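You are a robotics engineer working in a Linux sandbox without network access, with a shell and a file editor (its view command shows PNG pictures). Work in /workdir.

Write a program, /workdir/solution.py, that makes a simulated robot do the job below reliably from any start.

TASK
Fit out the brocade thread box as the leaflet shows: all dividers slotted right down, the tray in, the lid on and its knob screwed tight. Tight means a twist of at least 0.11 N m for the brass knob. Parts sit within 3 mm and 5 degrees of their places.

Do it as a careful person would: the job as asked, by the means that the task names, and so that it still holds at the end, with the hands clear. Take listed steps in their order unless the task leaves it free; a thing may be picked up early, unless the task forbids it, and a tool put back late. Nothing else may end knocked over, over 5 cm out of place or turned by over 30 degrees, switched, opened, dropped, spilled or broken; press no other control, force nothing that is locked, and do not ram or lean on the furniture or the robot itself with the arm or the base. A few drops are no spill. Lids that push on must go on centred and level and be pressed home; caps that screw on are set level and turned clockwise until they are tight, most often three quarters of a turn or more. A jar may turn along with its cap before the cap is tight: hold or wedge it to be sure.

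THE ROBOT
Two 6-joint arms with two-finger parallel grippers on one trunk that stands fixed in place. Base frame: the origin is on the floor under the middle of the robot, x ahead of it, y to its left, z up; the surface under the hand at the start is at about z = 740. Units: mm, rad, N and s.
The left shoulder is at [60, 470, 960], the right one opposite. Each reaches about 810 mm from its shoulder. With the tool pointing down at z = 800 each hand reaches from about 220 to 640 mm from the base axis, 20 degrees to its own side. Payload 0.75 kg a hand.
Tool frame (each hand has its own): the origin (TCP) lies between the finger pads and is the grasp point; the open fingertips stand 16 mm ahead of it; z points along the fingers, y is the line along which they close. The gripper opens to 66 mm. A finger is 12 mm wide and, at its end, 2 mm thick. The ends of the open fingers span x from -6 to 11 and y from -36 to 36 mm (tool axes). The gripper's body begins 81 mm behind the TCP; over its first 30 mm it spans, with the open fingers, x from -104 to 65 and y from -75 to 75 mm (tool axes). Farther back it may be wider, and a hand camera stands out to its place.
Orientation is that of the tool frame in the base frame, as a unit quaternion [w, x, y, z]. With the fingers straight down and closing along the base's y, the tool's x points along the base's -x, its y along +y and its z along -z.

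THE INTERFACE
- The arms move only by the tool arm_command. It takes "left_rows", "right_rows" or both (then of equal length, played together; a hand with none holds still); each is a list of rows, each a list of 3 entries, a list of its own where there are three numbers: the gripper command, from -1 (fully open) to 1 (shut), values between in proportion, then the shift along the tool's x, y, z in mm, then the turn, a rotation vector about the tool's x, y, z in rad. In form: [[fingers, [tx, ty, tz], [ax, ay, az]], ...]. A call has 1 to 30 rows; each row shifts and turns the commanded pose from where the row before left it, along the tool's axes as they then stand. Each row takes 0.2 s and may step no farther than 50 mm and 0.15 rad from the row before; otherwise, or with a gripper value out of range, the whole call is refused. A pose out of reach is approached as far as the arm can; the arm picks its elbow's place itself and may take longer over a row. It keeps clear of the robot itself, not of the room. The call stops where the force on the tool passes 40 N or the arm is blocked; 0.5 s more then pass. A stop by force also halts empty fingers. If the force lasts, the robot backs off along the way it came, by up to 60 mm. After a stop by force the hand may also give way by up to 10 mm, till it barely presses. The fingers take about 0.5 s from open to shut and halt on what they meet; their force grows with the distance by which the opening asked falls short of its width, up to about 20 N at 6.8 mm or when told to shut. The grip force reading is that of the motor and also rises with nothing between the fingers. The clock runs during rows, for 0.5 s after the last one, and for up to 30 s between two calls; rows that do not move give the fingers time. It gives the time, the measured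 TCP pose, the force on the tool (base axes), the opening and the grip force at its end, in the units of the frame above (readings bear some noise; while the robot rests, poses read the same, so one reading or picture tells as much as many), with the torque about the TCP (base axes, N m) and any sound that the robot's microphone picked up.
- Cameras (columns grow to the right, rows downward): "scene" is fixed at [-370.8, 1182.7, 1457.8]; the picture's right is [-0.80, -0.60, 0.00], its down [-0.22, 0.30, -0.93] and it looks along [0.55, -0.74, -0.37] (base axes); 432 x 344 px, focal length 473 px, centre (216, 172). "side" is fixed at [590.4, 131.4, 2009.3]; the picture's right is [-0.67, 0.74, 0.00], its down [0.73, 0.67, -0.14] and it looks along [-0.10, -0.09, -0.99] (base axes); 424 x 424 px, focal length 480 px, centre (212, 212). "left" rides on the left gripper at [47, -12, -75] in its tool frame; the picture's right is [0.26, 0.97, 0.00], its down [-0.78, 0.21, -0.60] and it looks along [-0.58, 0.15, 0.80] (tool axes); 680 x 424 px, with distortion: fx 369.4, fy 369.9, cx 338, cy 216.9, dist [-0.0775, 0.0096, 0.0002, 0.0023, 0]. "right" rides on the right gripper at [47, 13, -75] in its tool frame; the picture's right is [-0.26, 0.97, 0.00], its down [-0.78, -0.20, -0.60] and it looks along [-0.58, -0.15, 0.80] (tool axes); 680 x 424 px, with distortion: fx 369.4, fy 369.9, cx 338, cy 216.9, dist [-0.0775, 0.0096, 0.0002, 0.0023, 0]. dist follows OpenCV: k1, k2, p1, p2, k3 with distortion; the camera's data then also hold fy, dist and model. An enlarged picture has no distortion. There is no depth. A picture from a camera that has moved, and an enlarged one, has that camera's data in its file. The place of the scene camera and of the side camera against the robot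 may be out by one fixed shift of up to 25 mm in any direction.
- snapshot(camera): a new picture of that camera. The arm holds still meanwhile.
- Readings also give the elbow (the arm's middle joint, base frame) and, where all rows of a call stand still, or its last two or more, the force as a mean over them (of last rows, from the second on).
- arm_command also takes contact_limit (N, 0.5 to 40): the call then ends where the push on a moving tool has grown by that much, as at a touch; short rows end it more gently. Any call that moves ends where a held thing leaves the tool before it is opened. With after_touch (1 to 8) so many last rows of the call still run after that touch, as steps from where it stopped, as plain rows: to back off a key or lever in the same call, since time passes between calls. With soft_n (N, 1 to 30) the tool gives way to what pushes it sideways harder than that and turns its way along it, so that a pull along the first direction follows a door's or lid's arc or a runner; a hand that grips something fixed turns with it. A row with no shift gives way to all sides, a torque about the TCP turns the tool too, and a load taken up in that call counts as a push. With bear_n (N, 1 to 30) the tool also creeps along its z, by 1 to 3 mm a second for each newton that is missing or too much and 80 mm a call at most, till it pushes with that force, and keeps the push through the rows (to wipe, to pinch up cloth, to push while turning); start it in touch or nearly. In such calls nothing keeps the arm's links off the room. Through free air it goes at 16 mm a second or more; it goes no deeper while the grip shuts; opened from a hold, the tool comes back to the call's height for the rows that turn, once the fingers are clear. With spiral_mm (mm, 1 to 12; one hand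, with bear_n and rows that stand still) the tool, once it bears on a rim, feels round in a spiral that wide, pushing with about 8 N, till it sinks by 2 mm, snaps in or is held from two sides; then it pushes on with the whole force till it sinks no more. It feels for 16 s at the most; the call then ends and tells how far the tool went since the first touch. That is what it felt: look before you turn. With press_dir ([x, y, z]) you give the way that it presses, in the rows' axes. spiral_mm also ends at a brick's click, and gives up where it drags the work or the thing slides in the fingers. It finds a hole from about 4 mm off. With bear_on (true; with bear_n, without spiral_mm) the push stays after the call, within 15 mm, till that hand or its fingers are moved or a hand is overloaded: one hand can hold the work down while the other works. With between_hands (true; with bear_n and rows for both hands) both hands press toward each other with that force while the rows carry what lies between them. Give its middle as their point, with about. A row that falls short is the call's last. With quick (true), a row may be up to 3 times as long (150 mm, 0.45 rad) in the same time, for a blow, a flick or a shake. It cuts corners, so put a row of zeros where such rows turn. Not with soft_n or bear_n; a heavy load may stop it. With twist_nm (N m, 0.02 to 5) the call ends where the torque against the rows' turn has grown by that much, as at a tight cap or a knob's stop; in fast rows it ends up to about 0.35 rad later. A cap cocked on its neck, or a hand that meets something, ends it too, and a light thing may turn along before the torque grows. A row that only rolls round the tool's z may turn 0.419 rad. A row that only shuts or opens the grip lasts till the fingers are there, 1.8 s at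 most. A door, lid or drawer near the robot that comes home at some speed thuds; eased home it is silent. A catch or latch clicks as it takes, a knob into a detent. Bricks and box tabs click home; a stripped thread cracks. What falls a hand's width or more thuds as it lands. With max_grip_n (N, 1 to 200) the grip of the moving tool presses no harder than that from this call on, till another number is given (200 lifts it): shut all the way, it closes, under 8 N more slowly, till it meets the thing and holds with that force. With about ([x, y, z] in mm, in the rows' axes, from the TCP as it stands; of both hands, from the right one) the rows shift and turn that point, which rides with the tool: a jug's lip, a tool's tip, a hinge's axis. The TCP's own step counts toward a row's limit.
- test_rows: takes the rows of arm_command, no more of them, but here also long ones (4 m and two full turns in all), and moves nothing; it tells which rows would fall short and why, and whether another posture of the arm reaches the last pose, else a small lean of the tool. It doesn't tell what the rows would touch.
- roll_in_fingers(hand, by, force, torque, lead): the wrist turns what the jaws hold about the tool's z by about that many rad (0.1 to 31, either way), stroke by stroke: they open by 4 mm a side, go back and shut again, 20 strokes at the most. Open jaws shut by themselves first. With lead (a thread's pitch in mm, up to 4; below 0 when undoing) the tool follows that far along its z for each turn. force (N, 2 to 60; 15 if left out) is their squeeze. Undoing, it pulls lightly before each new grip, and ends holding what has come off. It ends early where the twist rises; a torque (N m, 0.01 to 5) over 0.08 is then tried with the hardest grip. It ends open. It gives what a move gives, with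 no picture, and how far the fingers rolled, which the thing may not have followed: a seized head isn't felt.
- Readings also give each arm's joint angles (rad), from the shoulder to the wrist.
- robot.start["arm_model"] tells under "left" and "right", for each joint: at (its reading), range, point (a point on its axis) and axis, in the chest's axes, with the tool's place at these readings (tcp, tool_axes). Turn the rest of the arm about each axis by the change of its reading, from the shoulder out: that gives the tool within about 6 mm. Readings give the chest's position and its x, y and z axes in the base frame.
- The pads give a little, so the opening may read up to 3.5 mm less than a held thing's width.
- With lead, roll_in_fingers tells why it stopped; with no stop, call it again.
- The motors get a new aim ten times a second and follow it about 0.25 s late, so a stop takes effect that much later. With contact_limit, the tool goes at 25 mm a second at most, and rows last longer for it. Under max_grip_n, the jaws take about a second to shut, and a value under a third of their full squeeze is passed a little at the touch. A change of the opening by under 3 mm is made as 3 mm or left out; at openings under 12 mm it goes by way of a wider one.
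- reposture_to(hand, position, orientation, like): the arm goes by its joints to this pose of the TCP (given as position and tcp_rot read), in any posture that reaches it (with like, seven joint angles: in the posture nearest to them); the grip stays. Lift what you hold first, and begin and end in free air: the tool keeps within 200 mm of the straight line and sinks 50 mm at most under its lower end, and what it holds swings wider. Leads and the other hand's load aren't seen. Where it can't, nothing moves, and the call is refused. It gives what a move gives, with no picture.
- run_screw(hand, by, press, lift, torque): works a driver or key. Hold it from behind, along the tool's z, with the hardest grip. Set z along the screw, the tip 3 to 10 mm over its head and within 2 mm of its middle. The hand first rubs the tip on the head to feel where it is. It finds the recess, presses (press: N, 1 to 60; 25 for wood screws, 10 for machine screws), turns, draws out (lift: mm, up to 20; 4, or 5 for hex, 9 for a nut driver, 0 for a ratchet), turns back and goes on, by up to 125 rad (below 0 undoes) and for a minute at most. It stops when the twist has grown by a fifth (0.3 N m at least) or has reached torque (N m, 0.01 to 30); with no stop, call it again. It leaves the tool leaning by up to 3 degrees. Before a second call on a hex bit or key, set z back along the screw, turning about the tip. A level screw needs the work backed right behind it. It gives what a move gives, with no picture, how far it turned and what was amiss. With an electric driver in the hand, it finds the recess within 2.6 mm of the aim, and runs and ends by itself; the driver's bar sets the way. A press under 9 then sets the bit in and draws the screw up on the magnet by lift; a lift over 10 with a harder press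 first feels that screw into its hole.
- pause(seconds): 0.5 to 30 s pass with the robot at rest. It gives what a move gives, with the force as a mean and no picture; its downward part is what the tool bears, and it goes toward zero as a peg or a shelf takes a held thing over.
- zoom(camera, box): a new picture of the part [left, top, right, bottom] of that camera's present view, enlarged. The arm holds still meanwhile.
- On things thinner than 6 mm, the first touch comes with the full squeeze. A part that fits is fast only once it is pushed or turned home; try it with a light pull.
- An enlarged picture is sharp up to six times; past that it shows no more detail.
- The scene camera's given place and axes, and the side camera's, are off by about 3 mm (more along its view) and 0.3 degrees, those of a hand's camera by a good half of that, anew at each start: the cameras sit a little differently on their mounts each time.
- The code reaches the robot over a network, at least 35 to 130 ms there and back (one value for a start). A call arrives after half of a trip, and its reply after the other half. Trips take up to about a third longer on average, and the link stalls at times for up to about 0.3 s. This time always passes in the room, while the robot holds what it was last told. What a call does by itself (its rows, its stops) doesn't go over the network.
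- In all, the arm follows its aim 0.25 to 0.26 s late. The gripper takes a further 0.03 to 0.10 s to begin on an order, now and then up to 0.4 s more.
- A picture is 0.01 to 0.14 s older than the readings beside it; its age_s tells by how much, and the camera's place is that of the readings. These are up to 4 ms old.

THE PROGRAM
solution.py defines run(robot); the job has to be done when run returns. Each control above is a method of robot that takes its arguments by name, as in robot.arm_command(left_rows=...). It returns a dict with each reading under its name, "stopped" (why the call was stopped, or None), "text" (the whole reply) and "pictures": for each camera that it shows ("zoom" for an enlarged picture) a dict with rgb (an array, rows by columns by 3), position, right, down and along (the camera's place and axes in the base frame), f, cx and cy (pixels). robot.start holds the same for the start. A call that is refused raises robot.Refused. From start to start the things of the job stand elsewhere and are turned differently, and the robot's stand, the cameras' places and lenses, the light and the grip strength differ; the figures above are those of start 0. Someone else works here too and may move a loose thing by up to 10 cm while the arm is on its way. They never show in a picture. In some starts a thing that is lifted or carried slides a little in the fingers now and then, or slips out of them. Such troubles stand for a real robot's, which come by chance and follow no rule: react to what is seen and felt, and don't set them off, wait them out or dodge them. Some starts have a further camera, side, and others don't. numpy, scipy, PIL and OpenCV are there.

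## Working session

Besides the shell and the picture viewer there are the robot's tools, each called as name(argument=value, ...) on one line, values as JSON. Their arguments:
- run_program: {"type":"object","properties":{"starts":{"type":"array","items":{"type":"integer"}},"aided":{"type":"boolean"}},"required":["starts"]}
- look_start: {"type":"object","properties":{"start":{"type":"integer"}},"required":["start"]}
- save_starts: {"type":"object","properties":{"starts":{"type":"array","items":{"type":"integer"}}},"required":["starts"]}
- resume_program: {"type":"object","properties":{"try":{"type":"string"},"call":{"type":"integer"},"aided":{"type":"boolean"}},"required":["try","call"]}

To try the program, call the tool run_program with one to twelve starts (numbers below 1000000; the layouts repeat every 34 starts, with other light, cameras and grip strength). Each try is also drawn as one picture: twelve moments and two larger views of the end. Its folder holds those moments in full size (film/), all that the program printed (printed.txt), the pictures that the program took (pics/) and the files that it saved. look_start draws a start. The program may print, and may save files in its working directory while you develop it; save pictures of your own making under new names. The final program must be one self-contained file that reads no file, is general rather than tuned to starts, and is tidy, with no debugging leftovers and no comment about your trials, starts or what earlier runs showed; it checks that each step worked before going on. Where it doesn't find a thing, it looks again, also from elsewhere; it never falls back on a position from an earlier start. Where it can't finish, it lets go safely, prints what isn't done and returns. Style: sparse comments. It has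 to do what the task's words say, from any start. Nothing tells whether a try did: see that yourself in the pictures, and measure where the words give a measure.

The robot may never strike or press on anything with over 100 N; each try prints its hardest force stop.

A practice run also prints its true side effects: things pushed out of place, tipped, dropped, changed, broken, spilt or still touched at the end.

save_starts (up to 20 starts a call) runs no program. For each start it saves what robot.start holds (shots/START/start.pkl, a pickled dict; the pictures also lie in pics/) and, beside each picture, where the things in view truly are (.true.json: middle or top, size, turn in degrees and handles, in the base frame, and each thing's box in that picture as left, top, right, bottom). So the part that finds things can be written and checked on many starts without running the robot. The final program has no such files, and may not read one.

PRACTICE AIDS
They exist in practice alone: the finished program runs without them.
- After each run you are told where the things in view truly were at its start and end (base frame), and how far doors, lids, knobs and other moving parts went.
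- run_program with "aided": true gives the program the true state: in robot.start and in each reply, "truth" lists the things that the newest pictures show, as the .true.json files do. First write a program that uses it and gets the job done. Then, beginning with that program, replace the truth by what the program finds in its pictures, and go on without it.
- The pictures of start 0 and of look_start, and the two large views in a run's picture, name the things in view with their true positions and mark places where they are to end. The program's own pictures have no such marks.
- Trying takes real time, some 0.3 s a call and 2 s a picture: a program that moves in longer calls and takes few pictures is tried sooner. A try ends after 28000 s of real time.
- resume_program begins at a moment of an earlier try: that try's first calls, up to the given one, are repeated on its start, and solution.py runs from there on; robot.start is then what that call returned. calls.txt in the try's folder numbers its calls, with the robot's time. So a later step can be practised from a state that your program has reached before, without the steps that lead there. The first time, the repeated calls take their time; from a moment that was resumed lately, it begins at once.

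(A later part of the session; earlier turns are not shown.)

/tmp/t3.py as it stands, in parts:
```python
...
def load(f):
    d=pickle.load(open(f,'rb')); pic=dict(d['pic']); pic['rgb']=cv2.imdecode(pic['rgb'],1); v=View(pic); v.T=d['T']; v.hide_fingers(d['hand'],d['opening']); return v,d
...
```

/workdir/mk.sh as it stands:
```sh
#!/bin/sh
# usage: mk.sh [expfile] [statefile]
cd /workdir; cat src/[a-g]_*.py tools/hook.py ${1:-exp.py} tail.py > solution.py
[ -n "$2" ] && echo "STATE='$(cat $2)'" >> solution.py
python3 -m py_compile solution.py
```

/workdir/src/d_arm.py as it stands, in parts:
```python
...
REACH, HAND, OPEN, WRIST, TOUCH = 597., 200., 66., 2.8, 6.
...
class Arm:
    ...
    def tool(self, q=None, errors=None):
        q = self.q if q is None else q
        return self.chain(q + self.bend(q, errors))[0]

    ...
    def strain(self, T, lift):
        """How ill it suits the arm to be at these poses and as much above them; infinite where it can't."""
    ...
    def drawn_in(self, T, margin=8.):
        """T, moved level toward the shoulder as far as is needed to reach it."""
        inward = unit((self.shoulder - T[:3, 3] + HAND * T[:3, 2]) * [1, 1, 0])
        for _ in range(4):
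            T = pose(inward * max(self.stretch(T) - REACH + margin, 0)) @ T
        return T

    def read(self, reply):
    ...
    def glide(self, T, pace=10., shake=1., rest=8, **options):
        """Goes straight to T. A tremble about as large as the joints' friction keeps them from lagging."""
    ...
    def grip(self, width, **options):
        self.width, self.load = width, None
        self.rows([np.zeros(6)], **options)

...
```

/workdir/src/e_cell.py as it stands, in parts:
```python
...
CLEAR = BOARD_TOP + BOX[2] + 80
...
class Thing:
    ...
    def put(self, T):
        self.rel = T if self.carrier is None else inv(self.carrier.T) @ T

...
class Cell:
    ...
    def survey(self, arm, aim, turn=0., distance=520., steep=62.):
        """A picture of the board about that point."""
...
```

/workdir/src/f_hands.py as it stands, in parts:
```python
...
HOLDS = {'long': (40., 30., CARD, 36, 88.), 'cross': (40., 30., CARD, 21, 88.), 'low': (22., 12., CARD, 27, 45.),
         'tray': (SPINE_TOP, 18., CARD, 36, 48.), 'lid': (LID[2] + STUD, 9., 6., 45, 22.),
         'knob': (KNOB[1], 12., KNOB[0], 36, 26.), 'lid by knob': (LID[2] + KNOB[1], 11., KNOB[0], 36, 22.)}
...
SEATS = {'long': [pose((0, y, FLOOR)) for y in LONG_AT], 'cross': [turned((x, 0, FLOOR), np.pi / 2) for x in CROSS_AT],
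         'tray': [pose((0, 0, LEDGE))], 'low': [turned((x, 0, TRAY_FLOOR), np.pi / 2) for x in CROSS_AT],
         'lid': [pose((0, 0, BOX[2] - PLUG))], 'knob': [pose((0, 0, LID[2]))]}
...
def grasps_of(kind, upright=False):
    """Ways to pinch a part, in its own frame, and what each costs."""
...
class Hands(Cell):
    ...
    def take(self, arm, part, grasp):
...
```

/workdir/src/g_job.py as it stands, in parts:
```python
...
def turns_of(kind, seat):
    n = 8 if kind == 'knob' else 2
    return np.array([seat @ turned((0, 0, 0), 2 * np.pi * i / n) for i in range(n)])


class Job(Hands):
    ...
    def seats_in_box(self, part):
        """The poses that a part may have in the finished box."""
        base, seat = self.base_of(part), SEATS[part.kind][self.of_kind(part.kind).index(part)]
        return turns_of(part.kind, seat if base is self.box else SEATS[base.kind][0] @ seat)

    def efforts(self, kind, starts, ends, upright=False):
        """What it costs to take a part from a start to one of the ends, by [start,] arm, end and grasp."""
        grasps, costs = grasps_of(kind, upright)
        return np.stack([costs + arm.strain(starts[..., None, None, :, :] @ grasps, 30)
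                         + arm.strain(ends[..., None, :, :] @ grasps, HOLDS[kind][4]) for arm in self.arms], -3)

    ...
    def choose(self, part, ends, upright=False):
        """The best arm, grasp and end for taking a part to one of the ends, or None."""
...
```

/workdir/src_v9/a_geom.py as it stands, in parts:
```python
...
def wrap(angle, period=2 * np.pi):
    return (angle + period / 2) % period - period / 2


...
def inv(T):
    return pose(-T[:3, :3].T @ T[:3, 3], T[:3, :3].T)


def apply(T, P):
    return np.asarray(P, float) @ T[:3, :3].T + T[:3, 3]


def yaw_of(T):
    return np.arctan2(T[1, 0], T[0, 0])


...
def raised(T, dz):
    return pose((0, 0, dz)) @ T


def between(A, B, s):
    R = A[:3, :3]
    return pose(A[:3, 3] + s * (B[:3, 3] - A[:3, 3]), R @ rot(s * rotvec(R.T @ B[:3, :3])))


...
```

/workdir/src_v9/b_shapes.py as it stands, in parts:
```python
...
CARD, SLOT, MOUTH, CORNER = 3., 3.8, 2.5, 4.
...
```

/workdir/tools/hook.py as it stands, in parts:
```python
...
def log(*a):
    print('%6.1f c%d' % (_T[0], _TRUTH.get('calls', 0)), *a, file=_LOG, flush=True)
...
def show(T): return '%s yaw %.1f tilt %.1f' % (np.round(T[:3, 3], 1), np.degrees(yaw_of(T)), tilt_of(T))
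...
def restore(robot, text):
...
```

```bash
cd /workdir; cat > solution.py <<'E'
def run(robot):
    print(robot.start['text'][:600])
    r = robot.zoom(camera='scene', box=[150, 220, 330, 344])
    for t in r['truth']:
        print(t)
    r = robot.snapshot(camera='left')
    for t in r['truth']:
        print(t)
E
cat tools/hook.py | head -80; cat tail.py; grep -B12 "slipped" runs/049_start162/log.txt | grep -v settle | cut -c1-170 | head -14
```

```text
# ======== development hooks (never in the final program)
import pickle as _pk, time as _time, traceback as _tb
np.set_printoptions(precision=2, suppress=True, linewidth=200)
_LOG = open('log.txt', 'w'); _N = [0]; _TRUTH = {}; _T = [0.]
_KIND = {'low divider': 'low', 'cross divider': 'cross', 'long divider': 'long', 'lift-out tray': 'tray',
         'brocade thread box': 'box', 'brocade lid': 'lid', 'brass knob': 'knob'}
def log(*a):
    print('%6.1f c%d' % (_T[0], _TRUTH.get('calls', 0)), *a, file=_LOG, flush=True)
class Spy:
    def __init__(s, robot):
        s._r = robot; s.start = robot.start; s.Refused = robot.Refused; _TRUTH['now'] = robot.start.get('truth')
    def __getattr__(s, n):
        f = getattr(s._r, n)
        def call(**k):
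            r = f(**k); _TRUTH['calls'] = _TRUTH.get('calls', 0) + 1; _TRUTH['reply'] = r
            _T[0] = r.get('t', _T[0])
            if r.get('truth'): _TRUTH['now'] = r['truth']
            if r.get('pictures'): _TRUTH['pic'] = next(iter(r['pictures'].values()))
            if r.get('stopped'): log('STOPPED', n, r['stopped'])
            extra = [l for l in r['text'].split('\n') if not l.startswith(('t:', 'left', 'right', 'chest', 'arm_command stops so far', 'stops so far', 'stopped in')) and l.strip()]
            if extra and n not in ('snapshot', 'zoom'): log('TEXT', n, ' | '.join(extra)[:400])
            return r
        return call
def true_things():
    return [(_KIND[t['name']], turned([*t['centre'][:2], t['foot_top_z'][0]], np.radians(t['yaw'])), t) for t in _TRUTH['now'] or () if t['name'] in _KIND]
def show(T): return '%s yaw %.1f tilt %.1f' % (np.round(T[:3, 3], 1), np.degrees(yaw_of(T)), tilt_of(T))
def showd(d): return '%s %s' % (np.round(d[:3], 1), np.round(np.degrees(d[3:]), 1))
_view = Arm.view
def _v(self, reply):
    v = _view(self, reply); _N[0] += 1; v.n = _N[0]; v.canvas = v.rgb[:, :, ::-1].astype(np.uint8).copy()
    pic = dict(_TRUTH['pic']); pic['rgb'] = cv2.imencode('.png', np.asarray(pic['rgb']))[1]
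    _pk.dump(dict(pic=pic, T=v.T, q=v.q, hand=self.name, opening=self.opening, truth=reply.get('truth')), open('v%03d.pkl' % v.n, 'wb'))
    cv2.imwrite('v%03d.jpg' % v.n, v.canvas)
    return v
Arm.view = _v
_fit = fit
def fit(views, shape, T0, cov, others=(), tries=2):
    f = _fit(views, shape, T0, cov, others, tries); v = views[0]
    if hasattr(v, 'n'):
        kind = ([k for k in SHAPES if SHAPES[k] is shape] + ['?'])[0]
        tt = [(np.linalg.norm(T[:3, 3] - f.T[:3, 3]), t) for k, T, t in true_things() if k == kind]
        t = min(tt, key=lambda x: x[0])[1] if tt else None
        log('  fit v%03d %s %.2f/%d/%d' % (v.n, kind, f.score, f.count, f.shown), show(f.T), 'step', showd(offset(T0, f.T)),
            'true %s %s %s %s' % (t['centre'][:2], t['foot_top_z'][0], t['yaw'], t['tilt']) if t else '')
        for p in Edges(v, shape, f.T, others).uv:
            cv2.circle(v.canvas, tuple(np.rint(p * 16).astype(int)), 12, (0, 255, 255) if f.score > .5 else (0, 0, 255), -1, cv2.LINE_AA, 4)
        cv2.imwrite('v%03d.jpg' % v.n, v.canvas)
    return f
_cal = calibrate
def calibrate(arms, sightings, places):
    m = _cal(arms, sightings, places)
    if len(sightings) > 9:
        log('calib', [show(B) for B in places], m.round(1))
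        for a in arms: log('  ', a.name, np.degrees(a.errors[:10]), a.errors[10:13], np.degrees(a.errors[13:]))
    return m
_rows = Arm.rows; _JL = []
def _r(self, rows, **o):
    r = _rows(self, rows, **o)
    _JL.append((self.name, self.solve(self.aim, self.q), self.q, self.chain(self.q)[1], r[self.name + '_force'], r[self.name + '_ft_torque'], r['stopped'], len(rows)))
    _pk.dump(_JL, open('joints.pkl', 'wb'))
    return r
Arm.rows = _r

def checkpoint(c, name=''):
    import base64, zlib
    objs = c.arms + c.things + ([c.rest] if c.rest else [])
    def enc(v):
        if isinstance(v, (Thing, Arm)): return ('ref', [i for i, o in enumerate(objs) if o is v][0])
        if isinstance(v, list): return [enc(x) for x in v]
        if isinstance(v, tuple): return ('tuple', [enc(x) for x in v])
        if isinstance(v, View): return ('view', {k: x for k, x in v.__dict__.items() if k in ('h', 'w', 'f', 'c', 'dist', 'T')})
        return v
    dump = [{k: enc(v) for k, v in o.__dict__.items() if k not in ('robot', 'shape')} for o in objs + [c]]
    n = _TRUTH.get('calls', 0)
    open('state%04d.b64' % n, 'w').write(base64.b64encode(zlib.compress(_pk.dumps((dump, n, _N[0])))).decode())
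    log('CHECKPOINT', n, name)
    if name in ('lid', 'knob', 'end'): leans(c, name)
def restore(robot, text):
def run(robot):
    try: main(Spy(robot))
    except Exception as e:
        log(_tb.format_exc()); print('EXC',repr(e))
1131.0 c571 KNOB stood [-21.3  29.4  -1.2] t0.3 [ 0.6 -1.2  0.2] 24.6 true (array([-22.,  28.,  10.]), 0, [388.0, 36.0, 828.0], 0)
1136.6 c575 pinch 24.6 [-1.3  0.2 -0.5] [-0.1 -0.3  0.2]
1150.3 c582 pinch 24.6 [0.8 0.5 0.1] [-0.4  0.2 -0.1]
1152.8 c584 STOPPED arm_command stopped in row 1 (left hand): the held thing left the tool; the commanded pose is now the measured one
1152.8 c584 LOST a part slipped out of the left hand
--
    if self.glide(T, pace, 1.2) or self.force[2] > TOUCH:
       ~~~~~~~~~~^^^^^^^^^^^^^^
  File "solution.py", line 764, in glide
    return self.follow(path, **options)
           ~~~~~~~~~~~^^^^^^^^^^^^^^^^^
  File "solution.py", line 724, in follow
    stopped = self.rows(rows[i:i + 30], **options)['stopped']
              ~~~~~~~~~^^^^^^^^^^^^^^^^^^^^^^^^^^^
```

resume_program(try="051_start1003", call=501, aided=true)

```text
start 1003: the program ran to its end; ended at 987 s after 2 calls; force stops 0; side effects: none; picture: runs/052_start1003/film.png
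truly, at the start (base frame, mm): low divider middle [415.0, 350.0, 757.0], turned -90.0 degrees; cross divider middle [455.0, 350.0, 766.0], turned -90.0 degrees; low divider middle [495.0, 350.0, 757.0], turned -90.0 degrees; cross divider middle [535.0, 350.0, 766.0], turned -90.0 degrees; long divider middle [575.0, 350.0, 766.0], turned -90.0 degrees; low divider middle [615.0, 350.0, 757.0], turned -90.0 degrees; cross divider middle [655.0, 350.0, 766.0], turned -90.0 degrees; long divider middle [695.0, 350.0, 766.0], turned -90.0 degrees; lift-out tray middle [451.0, -165.0, 759.0], turned -176.0 degrees; brocade lid middle [645.0, -170.0, 768.0], turned -92.0 degrees; brass knob middle [393.0, 8.0, 755.0], turned 88.0 degrees; brocade thread box middle [575.0, 90.0, 785.0], turned -90.0 degrees; cartonnage board middle [555.0, 90.0, 749.0], turned -90.0 degrees
truly, at the end (base frame, mm): low divider middle [338.0, 355.0, 766.0], turned -85.0 degrees; cross divider middle [374.0, -4.0, 770.0], turned -18.0 degrees; low divider middle [390.0, 41.0, 804.0], turned -19.0 degrees; cross divider middle [388.0, 41.0, 770.0], turned -18.0 degrees; long divider middle [368.0, 47.0, 770.0], turned -108.0 degrees; low divider middle [404.0, 85.0, 804.0], turned -18.0 degrees; cross divider middle [403.0, 85.0, 770.0], turned -18.0 degrees; long divider middle [409.0, 34.0, 770.0], turned -108.0 degrees; lift-out tray middle [389.0, 40.0, 803.0], turned -108.0 degrees; brocade lid middle [624.0, -145.0, 768.0], turned -87.0 degrees; brass knob middle [370.0, 238.0, 755.0], turned 88.0 degrees; cartonnage board middle [510.0, 105.0, 749.0], turned -85.0 degrees; brocade thread box middle [388.0, 40.0, 785.0], turned -108.0 degrees
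 [188.0, 128.0, 26.0], 'yaw': -108.0, 'tilt': 0, 'foot_top_z': [790.0, 816.0]}
{'name': 'brocade lid', 'centre': [624.0, -145.0, 768.0], 'size': [206.0, 146.0, 20.0], 'yaw': -87.0, 'tilt': 0, 'foot_top_z': [758.0, 778.0]}
{'name': 'brass knob', 'centre': [370.0, 238.0, 755.0], 'size': [26.0, 26.0, 18.0], 'yaw': 88.0, 'tilt': 0, 'foot_top_z': [746.0, 764.0]}
{'name': 'cartonnage board', 'centre': [510.0, 105.0, 749.0], 'size': [800.0, 380.0, 18.0], 'yaw': -85.0, 'tilt': 0, 'foot_top_z': [740.0, 758.0]}
{'name': 'brocade thread box', 'centre': [388.0, 40.0, 785.0], 'size': [200.0, 140.0, 78.0], 'yaw': -108.0, 'tilt': 0, 'foot_top_z': [746.0, 824.0]}
{'name': 'low divider', 'centre': [338.0, 355.0, 766.0], 'size': [121.0, 3.0, 22.0], 'yaw': -85.0, 'tilt': 1, 'foot_top_z': [755.0, 777.0]}
{'name': 'cross divider', 'centre': [374.0, -4.0, 770.0], 'size': [129.0, 3.0, 40.0], 'yaw': -18.0, 'tilt': 0, 'foot_top_z': [750.0, 790.0]}
{'name': 'low divider', 'centre': [390.0, 41.0, 804.0], 'size': [121.0, 3.0, 22.0], 'yaw': -19.0, 'tilt': 0, 'foot_top_z': [793.0, 815.0]}
{'name': 'cross divider', 'centre': [388.0, 41.0, 770.0], 'size': [129.0, 3.0, 40.0], 'yaw': -18.0, 'tilt': 0, 'foot_top_z': [750.0, 790.0]}
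{'name': 'long divider', 'centre': [368.0, 47.0, 770.0], 'size': [189.0, 3.0, 40.0], 'yaw': -108.0, 'tilt': 0, 'foot_top_z': [750.0, 790.0]}
{'name': 'low divider', 'centre': [404.0, 85.0, 804.0], 'size': [121.0, 3.0, 22.0], 'yaw': -18.0, 'tilt': 0, 'foot_top_z': [793.0, 815.0]}
{'name': 'cross divider', 'centre': [403.0, 85.0, 770.0], 'size': [129.0, 3.0, 40.0], 'yaw': -18.0, 'tilt': 0, 'foot_top_z': [750.0, 790.0]}
{'name': 'long divider', 'centre': [409.0, 34.0, 770.0], 'size': [189.0, 3.0, 40.0], 'yaw': -108.0, 'tilt': 0, 'foot_top_z': [750.0, 790.0]}
{'name': 'lift-out tray', 'centre': [389.0, 40.0, 803.0], 'size': [188.0, 128.0, 26.0], 'yaw': -108.0, 'tilt': 0, 'foot_top_z': [790.0, 816.0]}
{'name': 'brocade lid', 'centre': [624.0, -145.0, 768.0], 'size': [206.0, 146.0, 20.0], 'yaw': -87.0, 'tilt': 0, 'foot_top_z': [758.0, 778.0]}
{'name': 'brass knob', 'centre': [370.0, 238.0, 755.0], 'size': [26.0, 26.0, 18.0], 'yaw': 88.0, 'tilt': 0, 'foot_top_z': [746.0, 764.0]}
{'name': 'cartonnage board', 'centre': [510.0, 105.0, 749.0], 'size': [800.0, 380.0, 18.0], 'yaw': -85.0, 'tilt': 0, 'foot_top_z': [740.0, 758.0]}
{'name': 'brocade thread box', 'centre': [388.0, 40.0, 785.0], 'size': [200.0, 140.0, 78.0], 'yaw': -108.0, 'tilt': 0, 'foot_top_z': [746.0, 824.0]}
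```

```bash
cd /workdir; cat > solution.py <<'E'
def run(robot):
    r = robot.snapshot(camera='scene')
    print('; '.join('%s t%s z%s' % (t['name'].split()[0 if 'divider' in t['name'] else -1], t['tilt'], t['foot_top_z'][0]) for t in r['truth']))
E
for i in 0 1 2 4 5 6 7 8 9; do tail -1 runs/051_start100$i/calls.txt; done
```

```text
773 1529.8 s arm_command
738 1477.3 s arm_command
730 1499.3 s arm_command
713 1405.5 s arm_command
764 1550.3 s arm_command
730 1492.7 s arm_command
729 1460.4 s arm_command
847 1702.2 s arm_command
683 1350.8 s arm_command
```

resume_program(try="051_start1000", call=773, aided=true)

```text
start 1000: the program ran to its end; ended at 1530 s after 1 calls; force stops 0; side effects: none; picture: runs/053_start1000/film.png
truly, at the start (base frame, mm): low divider middle [465.0, 300.0, 757.0], turned -90.0 degrees; cross divider middle [505.0, 300.0, 766.0], turned -90.0 degrees; low divider middle [545.0, 300.0, 757.0], turned -90.0 degrees; cross divider middle [585.0, 300.0, 766.0], turned -90.0 degrees; long divider middle [625.0, 300.0, 766.0], turned -90.0 degrees; low divider middle [665.0, 300.0, 757.0], turned -90.0 degrees; cross divider middle [705.0, 300.0, 766.0], turned -90.0 degrees; long divider middle [745.0, 300.0, 766.0], turned -90.0 degrees; lift-out tray middle [492.0, -235.0, 759.0], turned 88.0 degrees; brocade lid middle [695.0, -220.0, 768.0], turned -92.0 degrees; brass knob middle [459.0, -69.0, 755.0], turned -18.0 degrees; brocade thread box middle [625.0, 40.0, 785.0], turned -90.0 degrees; cartonnage board middle [605.0, 40.0, 749.0], turned -90.0 degrees
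truly, at the end (base frame, mm): low divider middle [462.0, 35.0, 804.0], turned -5.0 degrees; cross divider middle [463.0, 34.0, 770.0], turned -5.0 degrees; low divider middle [466.0, 82.0, 804.0], turned -5.0 degrees; cross divider middle [467.0, 81.0, 770.0], turned -5.0 degrees; long divider middle [445.0, 83.0, 770.0], turned -95.0 degrees; low divider middle [470.0, 128.0, 804.0], turned -5.0 degrees; cross divider middle [471.0, 128.0, 770.0], turned -5.0 degrees; long divider middle [488.0, 80.0, 770.0], turned -95.0 degrees; lift-out tray middle [466.0, 82.0, 803.0], turned 85.0 degrees; brocade lid middle [468.0, 81.0, 828.0], turned -95.0 degrees; brass knob middle [468.0, 81.0, 838.0], turned -168.0 degrees
low t0 z793.0; cross t0 z750.0; low t0 z793.0; cross t0 z750.0; long t0 z750.0; low t0 z793.0; cross t0 z750.0; long t0 z750.0; tray t0 z790.0; lid t0 z818.0; knob t0 z829.0
```

resume_program(try="051_start1001", call=738, aided=true)

```text
start 1001: the program ran to its end; ended at 1477 s after 1 calls; force stops 0; side effects: none; picture: runs/054_start1001/film.png
truly, at the start (base frame, mm): low divider middle [465.0, 300.0, 757.0], turned -90.0 degrees; cross divider middle [505.0, 300.0, 766.0], turned -90.0 degrees; low divider middle [545.0, 300.0, 757.0], turned -90.0 degrees; cross divider middle [585.0, 300.0, 766.0], turned -90.0 degrees; long divider middle [625.0, 300.0, 766.0], turned -90.0 degrees; low divider middle [665.0, 300.0, 757.0], turned -90.0 degrees; cross divider middle [705.0, 300.0, 766.0], turned -90.0 degrees; long divider middle [745.0, 300.0, 766.0], turned -90.0 degrees; lift-out tray middle [495.0, -316.0, 759.0], turned 90.0 degrees; brocade lid middle [695.0, -220.0, 768.0], turned -92.0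 degrees; brass knob middle [453.0, -65.0, 755.0], turned 70.0 degrees; brocade thread box middle [625.0, 40.0, 785.0], turned -90.0 degrees; cartonnage board middle [605.0, 40.0, 749.0], turned -90.0 degrees
truly, at the end (base frame, mm): low divider middle [452.0, 51.0, 804.0], turned -12.0 degrees; cross divider middle [452.0, 53.0, 770.0], turned -11.0 degrees; low divider middle [461.0, 98.0, 804.0], turned -12.0 degrees; cross divider middle [461.0, 98.0, 770.0], turned -11.0 degrees; long divider middle [440.0, 103.0, 770.0], turned -102.0 degrees; low divider middle [471.0, 143.0, 805.0], turned -11.0 degrees; cross divider middle [471.0, 145.0, 770.0], turned -11.0 degrees; long divider middle [482.0, 94.0, 770.0], turned -102.0 degrees; lift-out tray middle [461.0, 98.0, 803.0], turned 78.0 degrees; brocade lid middle [462.0, 99.0, 828.0], turned -102.0 degrees; brass knob middle [462.0, 99.0, 838.0], turned 31.0 degrees
low t0 z793.0; cross t0 z750.0; low t0 z793.0; cross t0 z750.0; long t0 z750.0; low t1 z793.0; cross t0 z750.0; long t0 z750.0; tray t0 z790.0; lid t0 z818.0; knob t0 z829.0
```

resume_program(try="051_start1002", call=730, aided=true)

```text
start 1002: the program ran to its end; ended at 1500 s after 1 calls; force stops 0; side effects: none; picture: runs/055_start1002/film.png
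truly, at the start (base frame, mm): low divider middle [415.0, 250.0, 757.0], turned -90.0 degrees; cross divider middle [455.0, 250.0, 766.0], turned -90.0 degrees; low divider middle [495.0, 250.0, 757.0], turned -90.0 degrees; cross divider middle [535.0, 250.0, 766.0], turned -90.0 degrees; long divider middle [575.0, 250.0, 766.0], turned -90.0 degrees; low divider middle [615.0, 250.0, 757.0], turned -90.0 degrees; cross divider middle [655.0, 250.0, 766.0], turned -90.0 degrees; long divider middle [695.0, 250.0, 766.0], turned -90.0 degrees; lift-out tray middle [448.0, -307.0, 759.0], turned 66.0 degrees; brocade lid middle [645.0, -270.0, 768.0], turned -92.0 degrees; brass knob middle [402.0, -36.0, 755.0], turned -104.0 degrees; brocade thread box middle [575.0, -10.0, 785.0], turned -90.0 degrees; cartonnage board middle [555.0, -10.0, 749.0], turned -90.0 degrees
truly, at the end (base frame, mm): low divider middle [417.0, -28.0, 804.0], turned -26.0 degrees; cross divider middle [415.0, -28.0, 770.0], turned -24.0 degrees; low divider middle [436.0, 15.0, 804.0], turned -25.0 degrees; cross divider middle [435.0, 15.0, 770.0], turned -25.0 degrees; long divider middle [415.0, 23.0, 770.0], turned -114.0 degrees; low divider middle [456.0, 58.0, 804.0], turned -25.0 degrees; cross divider middle [454.0, 57.0, 770.0], turned -25.0 degrees; long divider middle [454.0, 6.0, 770.0], turned -114.0 degrees; lift-out tray middle [436.0, 15.0, 803.0], turned 66.0 degrees; brocade lid middle [436.0, 15.0, 828.0], turned -115.0 degrees; brass knob middle [436.0, 15.0, 838.0], turned 126.0 degrees
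low t0 z793.0; cross t0 z750.0; low t0 z793.0; cross t0 z750.0; long t0 z750.0; low t0 z793.0; cross t0 z750.0; long t0 z750.0; tray t0 z790.0; lid t0 z818.0; knob t0 z829.0
```

resume_program(try="051_start1004", call=713, aided=true)

```text
start 1004: the program ran to its end; ended at 1406 s after 1 calls; force stops 0; side effects: none; picture: runs/056_start1004/film.png
truly, at the start (base frame, mm): low divider middle [365.0, 300.0, 757.0], turned -90.0 degrees; cross divider middle [405.0, 300.0, 766.0], turned -90.0 degrees; low divider middle [445.0, 300.0, 757.0], turned -90.0 degrees; cross divider middle [485.0, 300.0, 766.0], turned -90.0 degrees; long divider middle [525.0, 300.0, 766.0], turned -90.0 degrees; low divider middle [565.0, 300.0, 757.0], turned -90.0 degrees; cross divider middle [605.0, 300.0, 766.0], turned -90.0 degrees; long divider middle [645.0, 300.0, 766.0], turned -90.0 degrees; lift-out tray middle [401.0, -206.0, 759.0], turned 76.0 degrees; brocade lid middle [595.0, -220.0, 768.0], turned -92.0 degrees; brass knob middle [358.0, -42.0, 755.0], turned -19.0 degrees; brocade thread box middle [525.0, 40.0, 785.0], turned -90.0 degrees; cartonnage board middle [505.0, 40.0, 749.0], turned -90.0 degrees
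truly, at the end (base frame, mm): low divider middle [383.0, -27.0, 805.0], turned 170.0 degrees; cross divider middle [381.0, -28.0, 770.0], turned 171.0 degrees; low divider middle [389.0, 19.0, 804.0], turned -9.0 degrees; cross divider middle [388.0, 19.0, 770.0], turned -9.0 degrees; long divider middle [367.0, 22.0, 770.0], turned -99.0 degrees; low divider middle [396.0, 66.0, 804.0], turned -9.0 degrees; cross divider middle [395.0, 65.0, 770.0], turned -9.0 degrees; long divider middle [409.0, 15.0, 770.0], turned -99.0 degrees; lift-out tray middle [389.0, 20.0, 803.0], turned 81.0 degrees; brocade lid middle [389.0, 19.0, 828.0], turned -99.0 degrees; brass knob middle [389.0, 19.0, 838.0], turned 94.0 degrees
low t2 z793.0; cross t0 z750.0; low t0 z793.0; cross t0 z750.0; long t0 z750.0; low t0 z793.0; cross t0 z750.0; long t0 z750.0; tray t0 z790.0; lid t0 z818.0; knob t0 z829.0
```

```bash
cd /workdir; sed -n 80,140p tools/hook.py; for r in 049_start157 049_start160 049_start163; do echo $r; grep CHECKPOINT runs/$r/log.txt | tr '\n' ';'; echo; grep "=====" runs/$r/log.txt | tr '\n' ';'; echo; done; cat tools/ed.py
```

```text
def restore(robot, text):
    import base64, zlib
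    dump, n, v = _pk.loads(zlib.decompress(base64.b64decode(text)))
    _TRUTH['calls'] = n; _N[0] = v
    objs = [Arm.__new__(Arm), Arm.__new__(Arm)] + [Thing(d['kind']) for d in dump[2:-1]] + [Job(robot) if 0 else Job.__new__(Job)]
    def dec(v):
        if isinstance(v, list): return [dec(x) for x in v]
        if isinstance(v, tuple) and len(v) == 2 and isinstance(v[0], str):
            if v[0] == 'ref': return objs[v[1]]
            if v[0] == 'tuple': return tuple(dec(v[1]))
            w = View.__new__(View); w.__dict__.update(v[1]); return w
        return v
    for o, d in zip(objs, dump): o.__dict__.update({k: dec(v) for k, v in d.items()})
    for o in objs[:2] + objs[-1:]: o.robot = robot
    return objs[-1]
def tell(c, arm, s):
    t = None
    if _TRUTH.get('now'):
        arm.look()
        t = {k: x for k, T, x in true_things()}
        t = (np.array(t['knob']['centre']) - t['lid']['centre'], t['knob']['tilt'], t['lid']['centre'], t['lid']['tilt']) if 'knob' in t and 'lid' in t else None
    log('KNOB', s, np.round(c.knob.p - apply(c.lid.T, LID[2] * UP), 1), 't%.1f' % tilt_of(c.knob.T), arm.force, arm.opening, 'true', t)

def leans(c, s):
    if _TRUTH.get('now'):
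        t = c.robot.snapshot(camera='scene').get('truth') or []
        log('LEANS', s, *[[a['tilt'] for a in sorted(t, key=lambda a: a['centre'][1]) if a['name'].startswith(k)] for k in ('low', 'cross', 'long', 'lift', 'brocade lid')])
def tilt_of(T): return np.degrees(np.arccos(np.clip(T[2, 2], -1, 1)))
049_start157
 169.6 c90 CHECKPOINT 90 looked; 352.2 c185 CHECKPOINT 185 long; 425.2 c220 CHECKPOINT 220 long; 555.8 c285 CHECKPOINT 285 cross; 626.3 c320 CHECKPOINT 320 cross; 698.6 c356 CHECKPOINT 356 cross; 782.1 c396 CHECKPOINT 396 tray; 874.3 c439 CHECKPOINT 439 low; 956.3 c480 CHECKPOINT 480 low;1024.2 c516 CHECKPOINT 516 low;1151.0 c579 CHECKPOINT 579 lid;1236.3 c618 CHECKPOINT 618 knob;1565.5 c778 CHECKPOINT 778 end;
 212.9 c111 ===== knob right cost 0.2 lean 0; 352.2 c185 ===== long left cost 9.2 lean 15; 425.2 c220 ===== long left cost 6.1 lean 9; 555.8 c285 ===== cross left cost 5.9 lean 9; 626.3 c320 ===== cross left cost 5.6 lean 9; 698.6 c356 ===== cross left cost 9.7 lean 12; 782.1 c396 ===== tray right cost 5.7 lean 9; 874.3 c439 ===== low left cost 5.8 lean 9; 956.3 c480 ===== low left cost 5.8 lean 6;1024.2 c516 ===== low left cost 10.6 lean 9;1151.0 c580 ===== lid right cost 3.9 lean 9;1236.3 c619 ===== knob right cost 1.4 lean 0;
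049_start160
 173.8 c90 CHECKPOINT 90 looked; 314.9 c163 CHECKPOINT 163 long; 393.5 c199 CHECKPOINT 199 long; 452.9 c230 CHECKPOINT 230 cross; 517.3 c262 CHECKPOINT 262 cross; 590.7 c298 CHECKPOINT 298 cross; 667.4 c335 CHECKPOINT 335 tray; 755.4 c376 CHECKPOINT 376 low; 836.8 c416 CHECKPOINT 416 low; 903.6 c451 CHECKPOINT 451 low; 976.3 c488 CHECKPOINT 488 lid;1065.9 c528 CHECKPOINT 528 knob;1393.1 c690 CHECKPOINT 690 end;
 314.9 c163 ===== long left cost 17.6 lean 18; 393.5 c199 ===== long left cost 6.0 lean 9; 452.9 c230 ===== cross left cost 6.7 lean 9; 517.3 c262 ===== cross left cost 6.4 lean 9; 590.7 c298 ===== cross left cost 7.5 lean 6; 667.4 c335 ===== tray right cost 6.9 lean 12; 755.4 c376 ===== low left cost 6.5 lean 9; 836.8 c416 ===== low left cost 6.3 lean 9; 903.6 c451 ===== low left cost 8.9 lean 6; 976.3 c489 ===== lid right cost 4.3 lean 9;1065.9 c529 ===== knob right cost 18.6 lean 0;
049_start163
 174.6 c90 CHECKPOINT 90 looked; 274.9 c142 CHECKPOINT 142 long; 363.2 c183 CHECKPOINT 183 long; 425.8 c215 CHECKPOINT 215 cross; 511.6 c255 CHECKPOINT 255 cross; 588.8 c292 CHECKPOINT 292 cross; 666.5 c329 CHECKPOINT 329 tray; 756.6 c371 CHECKPOINT 371 low; 830.8 c408 CHECKPOINT 408 low; 893.8 c441 CHECKPOINT 441 low; 967.5 c478 CHECKPOINT 478 lid;1060.8 c520 CHECKPOINT 520 knob;1411.2 c688 CHECKPOINT 688 end;
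 274.9 c142 ===== long left cost 11.4 lean 15; 363.2 c183 ===== long left cost 6.5 lean 9; 425.8 c215 ===== cross left cost 6.8 lean 9; 511.6 c255 ===== cross left cost 6.6 lean 9; 588.8 c292 ===== cross left cost 9.5 lean 9; 666.5 c329 ===== tray right cost 7.6 lean 6; 756.6 c371 ===== low left cost 6.7 lean 9; 830.8 c408 ===== low left cost 7.0 lean 6; 893.8 c441 ===== low left cost 10.9 lean 9; 967.5 c479 ===== lid right cost 2.9 lean 9;1060.8 c521 ===== knob right cost 5.2 lean 0;
def sub(f, a, b, n=1):
    s = open(f).read()
    assert s.count(a) >= 1, (f, a)
    if n == 1: assert s.count(a) == 1, (f, a, s.count(a))
    open(f, 'w').write(s.replace(a, b))
def cut(f, a, b, new):
    s = open(f).read(); i = s.index(a); j = s.index(b, i + 1) if b else len(s)
    open(f, 'w').write(s[:i] + new + s[j:])
A, B, C, D, E, F, G = ['/workdir/src/' + n for n in ('a_geom.py', 'b_shapes.py', 'c_vision.py', 'd_arm.py', 'e_cell.py', 'f_hands.py', 'g_job.py')]
```

```bash
cd /workdir; cat > exp_drop.py <<'E'
def truth_line(c, s):
    t = c.robot.snapshot(camera='scene')['truth']
    R = inv(c.rack.T)
    out = []
    for a in t:
        if 'divider' in a['name']:
            p = apply(R, a['centre'])
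            out.append('%s(%.0f,%.0f,%.0f)y%.0f t%s' % (a['name'][:2], *p, wrap(np.radians(a['yaw']) - yaw_of(c.rack.T), np.pi) * 57.3, a['tilt']))
    log('TRUTH', s, ' '.join(out))
def main(robot):
    c = restore(robot, STATE)
    rng = np.random.default_rng(SEED)
    truth_line(c, 'start')
    for part in c.parts[:8]:
        ends = c.box.T @ turns_of(part.kind, SEATS[part.kind][0])
        arm, grasp, i = c.choose(part, ends)
        h = rng.uniform(25, 90)
        real = c.rise
        def rise(a, z=CLEAR):
            if a.load:
                T = a.tool(a.goal)
                U = a.drawn_in(raised(T, z - T[2, 3]))
                a.glide(between(T, U, (h - 20) / (z - T[2, 3])), 25, 0, 0)
                log('DROP', part.kind, '%.0f' % h, np.round(apply(inv(c.rack.T), part.p), 1))
                a.grip(CARD + 4)
                a.width = OPEN
            real(a, z)
        c.rise = rise
        try:
            c.take(arm, part, grasp)
        except Trouble as e:
            log('trouble', e)
        del c.rise
        part.carrier = c.rack; part.put(part.origin); part.resting = True
        c.rise(arm)
        truth_line(c, part.kind)
    c.survey(c.left, c.rack.p, 20, 400, 55)
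SEED = 1
E
./mk.sh exp_drop.py runs/049_start163/state0142.b64
```

```text
(no output)
```

resume_program(try="049_start163", call=142, aided=true)

```text
start 163: the program ran to its end; ended at 505 s after 135 calls; force stops 0; side effects: none; picture: runs/057_start163/film.png
truly, at the start (base frame, mm): low divider middle [315.0, 250.0, 757.0], turned -90.0 degrees; cross divider middle [355.0, 250.0, 766.0], turned -90.0 degrees; low divider middle [395.0, 250.0, 757.0], turned -90.0 degrees; cross divider middle [435.0, 250.0, 766.0], turned -90.0 degrees; long divider middle [475.0, 250.0, 766.0], turned -90.0 degrees; low divider middle [515.0, 250.0, 757.0], turned -90.0 degrees; cross divider middle [555.0, 250.0, 766.0], turned -90.0 degrees; long divider middle [595.0, 250.0, 766.0], turned -90.0 degrees; lift-out tray middle [365.0, -270.0, 759.0], turned -87.0 degrees; brocade lid middle [545.0, -270.0, 768.0], turned -92.0 degrees; brass knob middle [297.0, -133.0, 755.0], turned 143.0 degrees; brocade thread box middle [475.0, -10.0, 785.0], turned -90.0 degrees; cartonnage board middle [455.0, -10.0, 749.0], turned -90.0 degrees
truly, at the end (base frame, mm): low divider middle [323.0, 251.0, 757.0], turned -91.0 degrees; cross divider middle [378.0, 255.0, 756.0], turned -91.0 degrees; low divider middle [412.0, 253.0, 756.0], turned -90.0 degrees; cross divider middle [460.0, 254.0, 757.0], turned -90.0 degrees; long divider middle [499.0, 251.0, 756.0], turned -90.0 degrees; low divider middle [531.0, 252.0, 756.0], turned -90.0 degrees; cross divider middle [580.0, 250.0, 756.0], turned -90.0 degrees; long divider middle [632.0, 250.0, 753.0], turned -91.0 degrees; lift-out tray middle [363.0, -272.0, 759.0], turned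 -87.0 degrees; brocade lid middle [547.0, -271.0, 768.0], turned -93.0 degrees; brass knob middle [300.0, -132.0, 755.0], turned 142.0 degrees; brocade thread box middle [344.0, 22.0, 785.0], turned -101.0 degrees; cartonnage board middle [460.0, -10.0, 749.0], turned -91.0 degrees
```

```bash
cd /workdir; grep -E "TRUTH|DROP|trouble|Trace|Error" runs/057_start163/log.txt | cut -c1-300; ls runs/057_start163/v*.jpg | tail -1
```

```text
   0.0 c143 TRUTH start lo(1,-146,12)y1 t0 cr(0,-106,21)y1 t0 lo(-0,-66,12)y1 t0 cr(-1,-26,21)y1 t0 lo(-1,14,21)y1 t0 lo(-2,54,12)y1 t0 cr(-2,94,21)y1 t0 lo(-2,134,21)y1 t0
 303.1 c157 DROP long 58 [ -5.8 137.4  44.8]
 305.6 c160 TRUTH long lo(-0,-144,12)y1 t0 cr(0,-103,21)y1 t0 lo(-0,-64,12)y1 t0 cr(-1,-23,21)y1 t0 lo(-1,16,21)y1 t0 lo(-2,56,12)y1 t0 cr(-2,97,21)y1 t0 lo(-4,133,30)y1 t0
 330.4 c173 DROP long 87 [-3.8 18.3 77.8]
 333.0 c176 TRUTH long lo(-0,-144,12)y1 t0 cr(0,-103,21)y1 t0 lo(-0,-64,12)y1 t0 cr(-1,-23,21)y1 t0 lo(-2,35,11)y1 t90 lo(-2,57,12)y1 t2 cr(-2,97,21)y1 t0 lo(-4,133,30)y1 t0
 354.9 c188 DROP cross 34 [-2.7 97.1 20.4]
 357.6 c191 TRUTH cross lo(-0,-143,12)y1 t0 cr(0,-102,21)y1 t0 lo(-0,-63,12)y1 t0 cr(-1,-23,21)y1 t0 lo(-2,36,11)y1 t90 lo(-2,57,12)y1 t0 cr(-2,93,30)y1 t0 lo(-5,161,10)y1 t113
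 379.9 c203 DROP cross 87 [ -5.3 -21.6  77.6]
 382.6 c206 TRUTH cross lo(-0,-143,12)y1 t0 cr(0,-102,21)y1 t0 lo(-0,-63,12)y1 t0 cr(-5,-3,13)y1 t86 lo(-2,36,11)y1 t90 lo(-2,58,12)y1 t0 cr(-2,93,30)y1 t0 lo(-5,161,10)y1 t113
 407.1 c219 DROP cross 45 [  -4.3 -101.4   39.3]
 409.7 c222 TRUTH cross lo(-0,-143,12)y1 t0 cr(-4,-84,11)y1 t90 lo(-0,-62,12)y1 t3 cr(-5,-3,13)y1 t86 lo(-2,36,11)y1 t90 lo(-2,58,12)y1 t0 cr(-2,93,30)y1 t0 lo(-5,161,10)y1 t113
 438.8 c238 DROP tray 53 [522.2 -93.2  45.9]
 441.8 c241 TRUTH tray lo(-0,-143,12)y1 t0 cr(-4,-84,11)y1 t90 lo(-0,-62,12)y1 t3 cr(-5,-3,13)y1 t86 lo(-2,36,11)y1 t90 lo(-2,58,12)y1 t0 cr(-2,93,30)y1 t0 lo(-5,161,10)y1 t113
 466.1 c254 DROP low 79 [-4.5 59.1 67.6]
 468.6 c257 TRUTH low lo(-0,-141,12)y1 t0 cr(-4,-83,11)y1 t90 lo(-0,-61,12)y1 t0 cr(-5,-3,13)y-0 t86 lo(-2,37,11)y1 t90 lo(-4,69,11)y1 t90 cr(-2,117,11)y1 t90 lo(-5,164,10)y1 t112
 493.1 c270 DROP low 52 [ -4.9 -58.6  44.7]
 495.8 c273 TRUTH low lo(-0,-138,12)y-0 t9 cr(-5,-83,11)y-0 t90 lo(-3,-49,11)y1 t90 cr(-5,-1,12)y1 t86 lo(-2,38,11)y1 t90 lo(-4,70,11)y1 t90 cr(-2,119,11)y1 t90 lo(-3,171,8)y-0 t108
runs/057_start163/v059.jpg
```

View /workdir/runs/057_start163/v059.jpg

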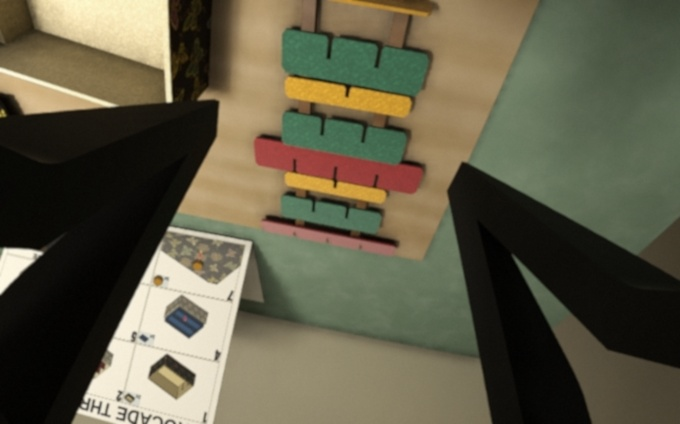

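```bash
cd /workdir; python3 - <<'E'
import pickle
d=pickle.load(open('runs/057_start163/v059.pkl','rb'))
for t in d['truth']: print(t)
E
```

```text
{'name': 'low divider', 'centre': [323.0, 251.0, 757.0], 'size': [121.0, 3.0, 22.0], 'yaw': -91.0, 'tilt': 9, 'foot_top_z': [746.0, 768.0]}
{'name': 'cross divider', 'centre': [378.0, 255.0, 756.0], 'size': [129.0, 3.0, 40.0], 'yaw': -91.0, 'tilt': 90, 'foot_top_z': [755.0, 758.0]}
{'name': 'low divider', 'centre': [412.0, 253.0, 756.0], 'size': [121.0, 3.0, 22.0], 'yaw': -90.0, 'tilt': 90, 'foot_top_z': [755.0, 758.0]}
{'name': 'cross divider', 'centre': [460.0, 254.0, 757.0], 'size': [129.0, 3.0, 40.0], 'yaw': -90.0, 'tilt': 86, 'foot_top_z': [755.0, 760.0]}
{'name': 'long divider', 'centre': [499.0, 251.0, 756.0], 'size': [189.0, 3.0, 40.0], 'yaw': -90.0, 'tilt': 90, 'foot_top_z': [755.0, 758.0]}
{'name': 'low divider', 'centre': [531.0, 252.0, 756.0], 'size': [121.0, 3.0, 22.0], 'yaw': -90.0, 'tilt': 90, 'foot_top_z': [755.0, 758.0]}
{'name': 'cross divider', 'centre': [580.0, 250.0, 756.0], 'size': [129.0, 3.0, 40.0], 'yaw': -90.0, 'tilt': 90, 'foot_top_z': [755.0, 758.0]}
{'name': 'long divider', 'centre': [632.0, 250.0, 753.0], 'size': [189.0, 3.0, 40.0], 'yaw': -91.0, 'tilt': 108, 'foot_top_z': [746.0, 761.0]}
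{'name': 'lift-out tray', 'centre': [363.0, -272.0, 759.0], 'size': [188.0, 128.0, 26.0], 'yaw': -87.0, 'tilt': 0, 'foot_top_z': [746.0, 772.0]}
{'name': 'brocade lid', 'centre': [547.0, -271.0, 768.0], 'size': [206.0, 146.0, 20.0], 'yaw': -93.0, 'tilt': 0, 'foot_top_z': [758.0, 778.0]}
{'name': 'brass knob', 'centre': [300.0, -132.0, 755.0], 'size': [26.0, 26.0, 18.0], 'yaw': 142.0, 'tilt': 0, 'foot_top_z': [746.0, 764.0]}
{'name': 'brocade thread box', 'centre': [344.0, 22.0, 785.0], 'size': [200.0, 140.0, 78.0], 'yaw': -101.0, 'tilt': 0, 'foot_top_z': [746.0, 824.0]}
{'name': 'cartonnage board', 'centre': [460.0, -10.0, 749.0], 'size': [800.0, 380.0, 18.0], 'yaw': -91.0, 'tilt': 0, 'foot_top_z': [740.0, 758.0]}
```

```bash
cd /workdir; cp -r src src_v9_keep 2>/dev/null; cat > tools/env.py <<'E'
import os, glob
os.makedirs('/tmp/envrun', exist_ok=True); os.chdir('/tmp/envrun')
exec(''.join(open(f).read() for f in sorted(glob.glob('/workdir/src/[a-g]_*.py'))) + open('/workdir/tools/hook.py').read())
def states(run, name):
    ns = [int(l.split()[-2]) for l in open(f'/workdir/runs/{run}/log.txt') if 'CHECKPOINT' in l and l.split()[-1] == name]
    return [restore(None, open(f'/workdir/runs/{run}/state{n:04d}.b64').read()) for n in ns]
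E
cat > /tmp/t1.py <<'E'
exec(open('/workdir/tools/env.py').read())
for d in sorted(glob.glob('/workdir/runs/04[3-9]_start*')):
    run = os.path.basename(d)
    try: c = states(run, 'long')[0]
    except Exception as e: continue
    out = []
    for p in c.parts[:9]:
        if p.kind == 'tray': continue
        e = c.efforts(p.kind, p.T, c.box.T @ c.seats_in_box(p))
        g, k = grasps_of(p.kind)
        out.append('%3.0f' % (k + c.right.strain((c.box.T @ c.seats_in_box(p))[:, None] @ g, HOLDS[p.kind][4])).min())
    print(run, show(c.box.T), ' '.join(out))
E
python3 /tmp/t1.py
```

```text
043_start148 [360.5  11.1 745.2] yaw 67.8 tilt 0.0   1   0   5   9 inf   5   8 inf
043_start149 [397.1  39.6 744.6] yaw 73.2 tilt 0.0   7   4   6 inf inf   6 inf inf
043_start150 [404.   78.2 744.1] yaw 88.8 tilt 0.0  31  16  17 inf inf  16 inf inf
043_start151 [406.2  60.9 745.7] yaw 88.3 tilt 0.0  23  11  10 inf inf  10 inf inf
043_start152 [393.3  42.3 745.4] yaw 72.2 tilt 0.0   7   4   6 inf inf   6 inf inf
043_start153 [391.1  43.4 745.2] yaw 71.8 tilt 0.0   7   4   6 inf inf   6 inf inf
043_start154 [360.2  35.2 744.1] yaw 80.3 tilt 0.0   3   2   4  14 inf   4  13 inf
043_start155 [389.5  28.9 745.6] yaw 67.4 tilt 0.0   3   2   5 inf inf   5  34 inf
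049_start156 [400.6  62.5 744.8] yaw 70.9 tilt 0.0  12   8  17 inf inf  17 inf inf
049_start157 [348.4   7.  745.3] yaw 74.2 tilt 0.0   1   1   5   5 inf   5   5  34
049_start158 [374.7   8.4 745.3] yaw 73.5 tilt 0.0   2   1   4   8 inf   4   8 inf
049_start159 [338.6   3.3 744.5] yaw 65.0 tilt 0.0   0   0   5   5 inf   5   5 inf
049_start160 [348.1  34.6 744.5] yaw 82.8 tilt 0.0   3   1   4  10 inf   4   9 inf
049_start161 [389.2  52.1 744. ] yaw 74.6 tilt 0.0   9   5   8 inf inf   8 inf inf
049_start162 [385.9  33.2 743.2] yaw 72.2 tilt 0.0   4   2   5  27 inf   5  27 inf
049_start163 [341.7  22.4 744.6] yaw 78.6 tilt 0.0   1   1   4   6 inf   4   6 inf
```

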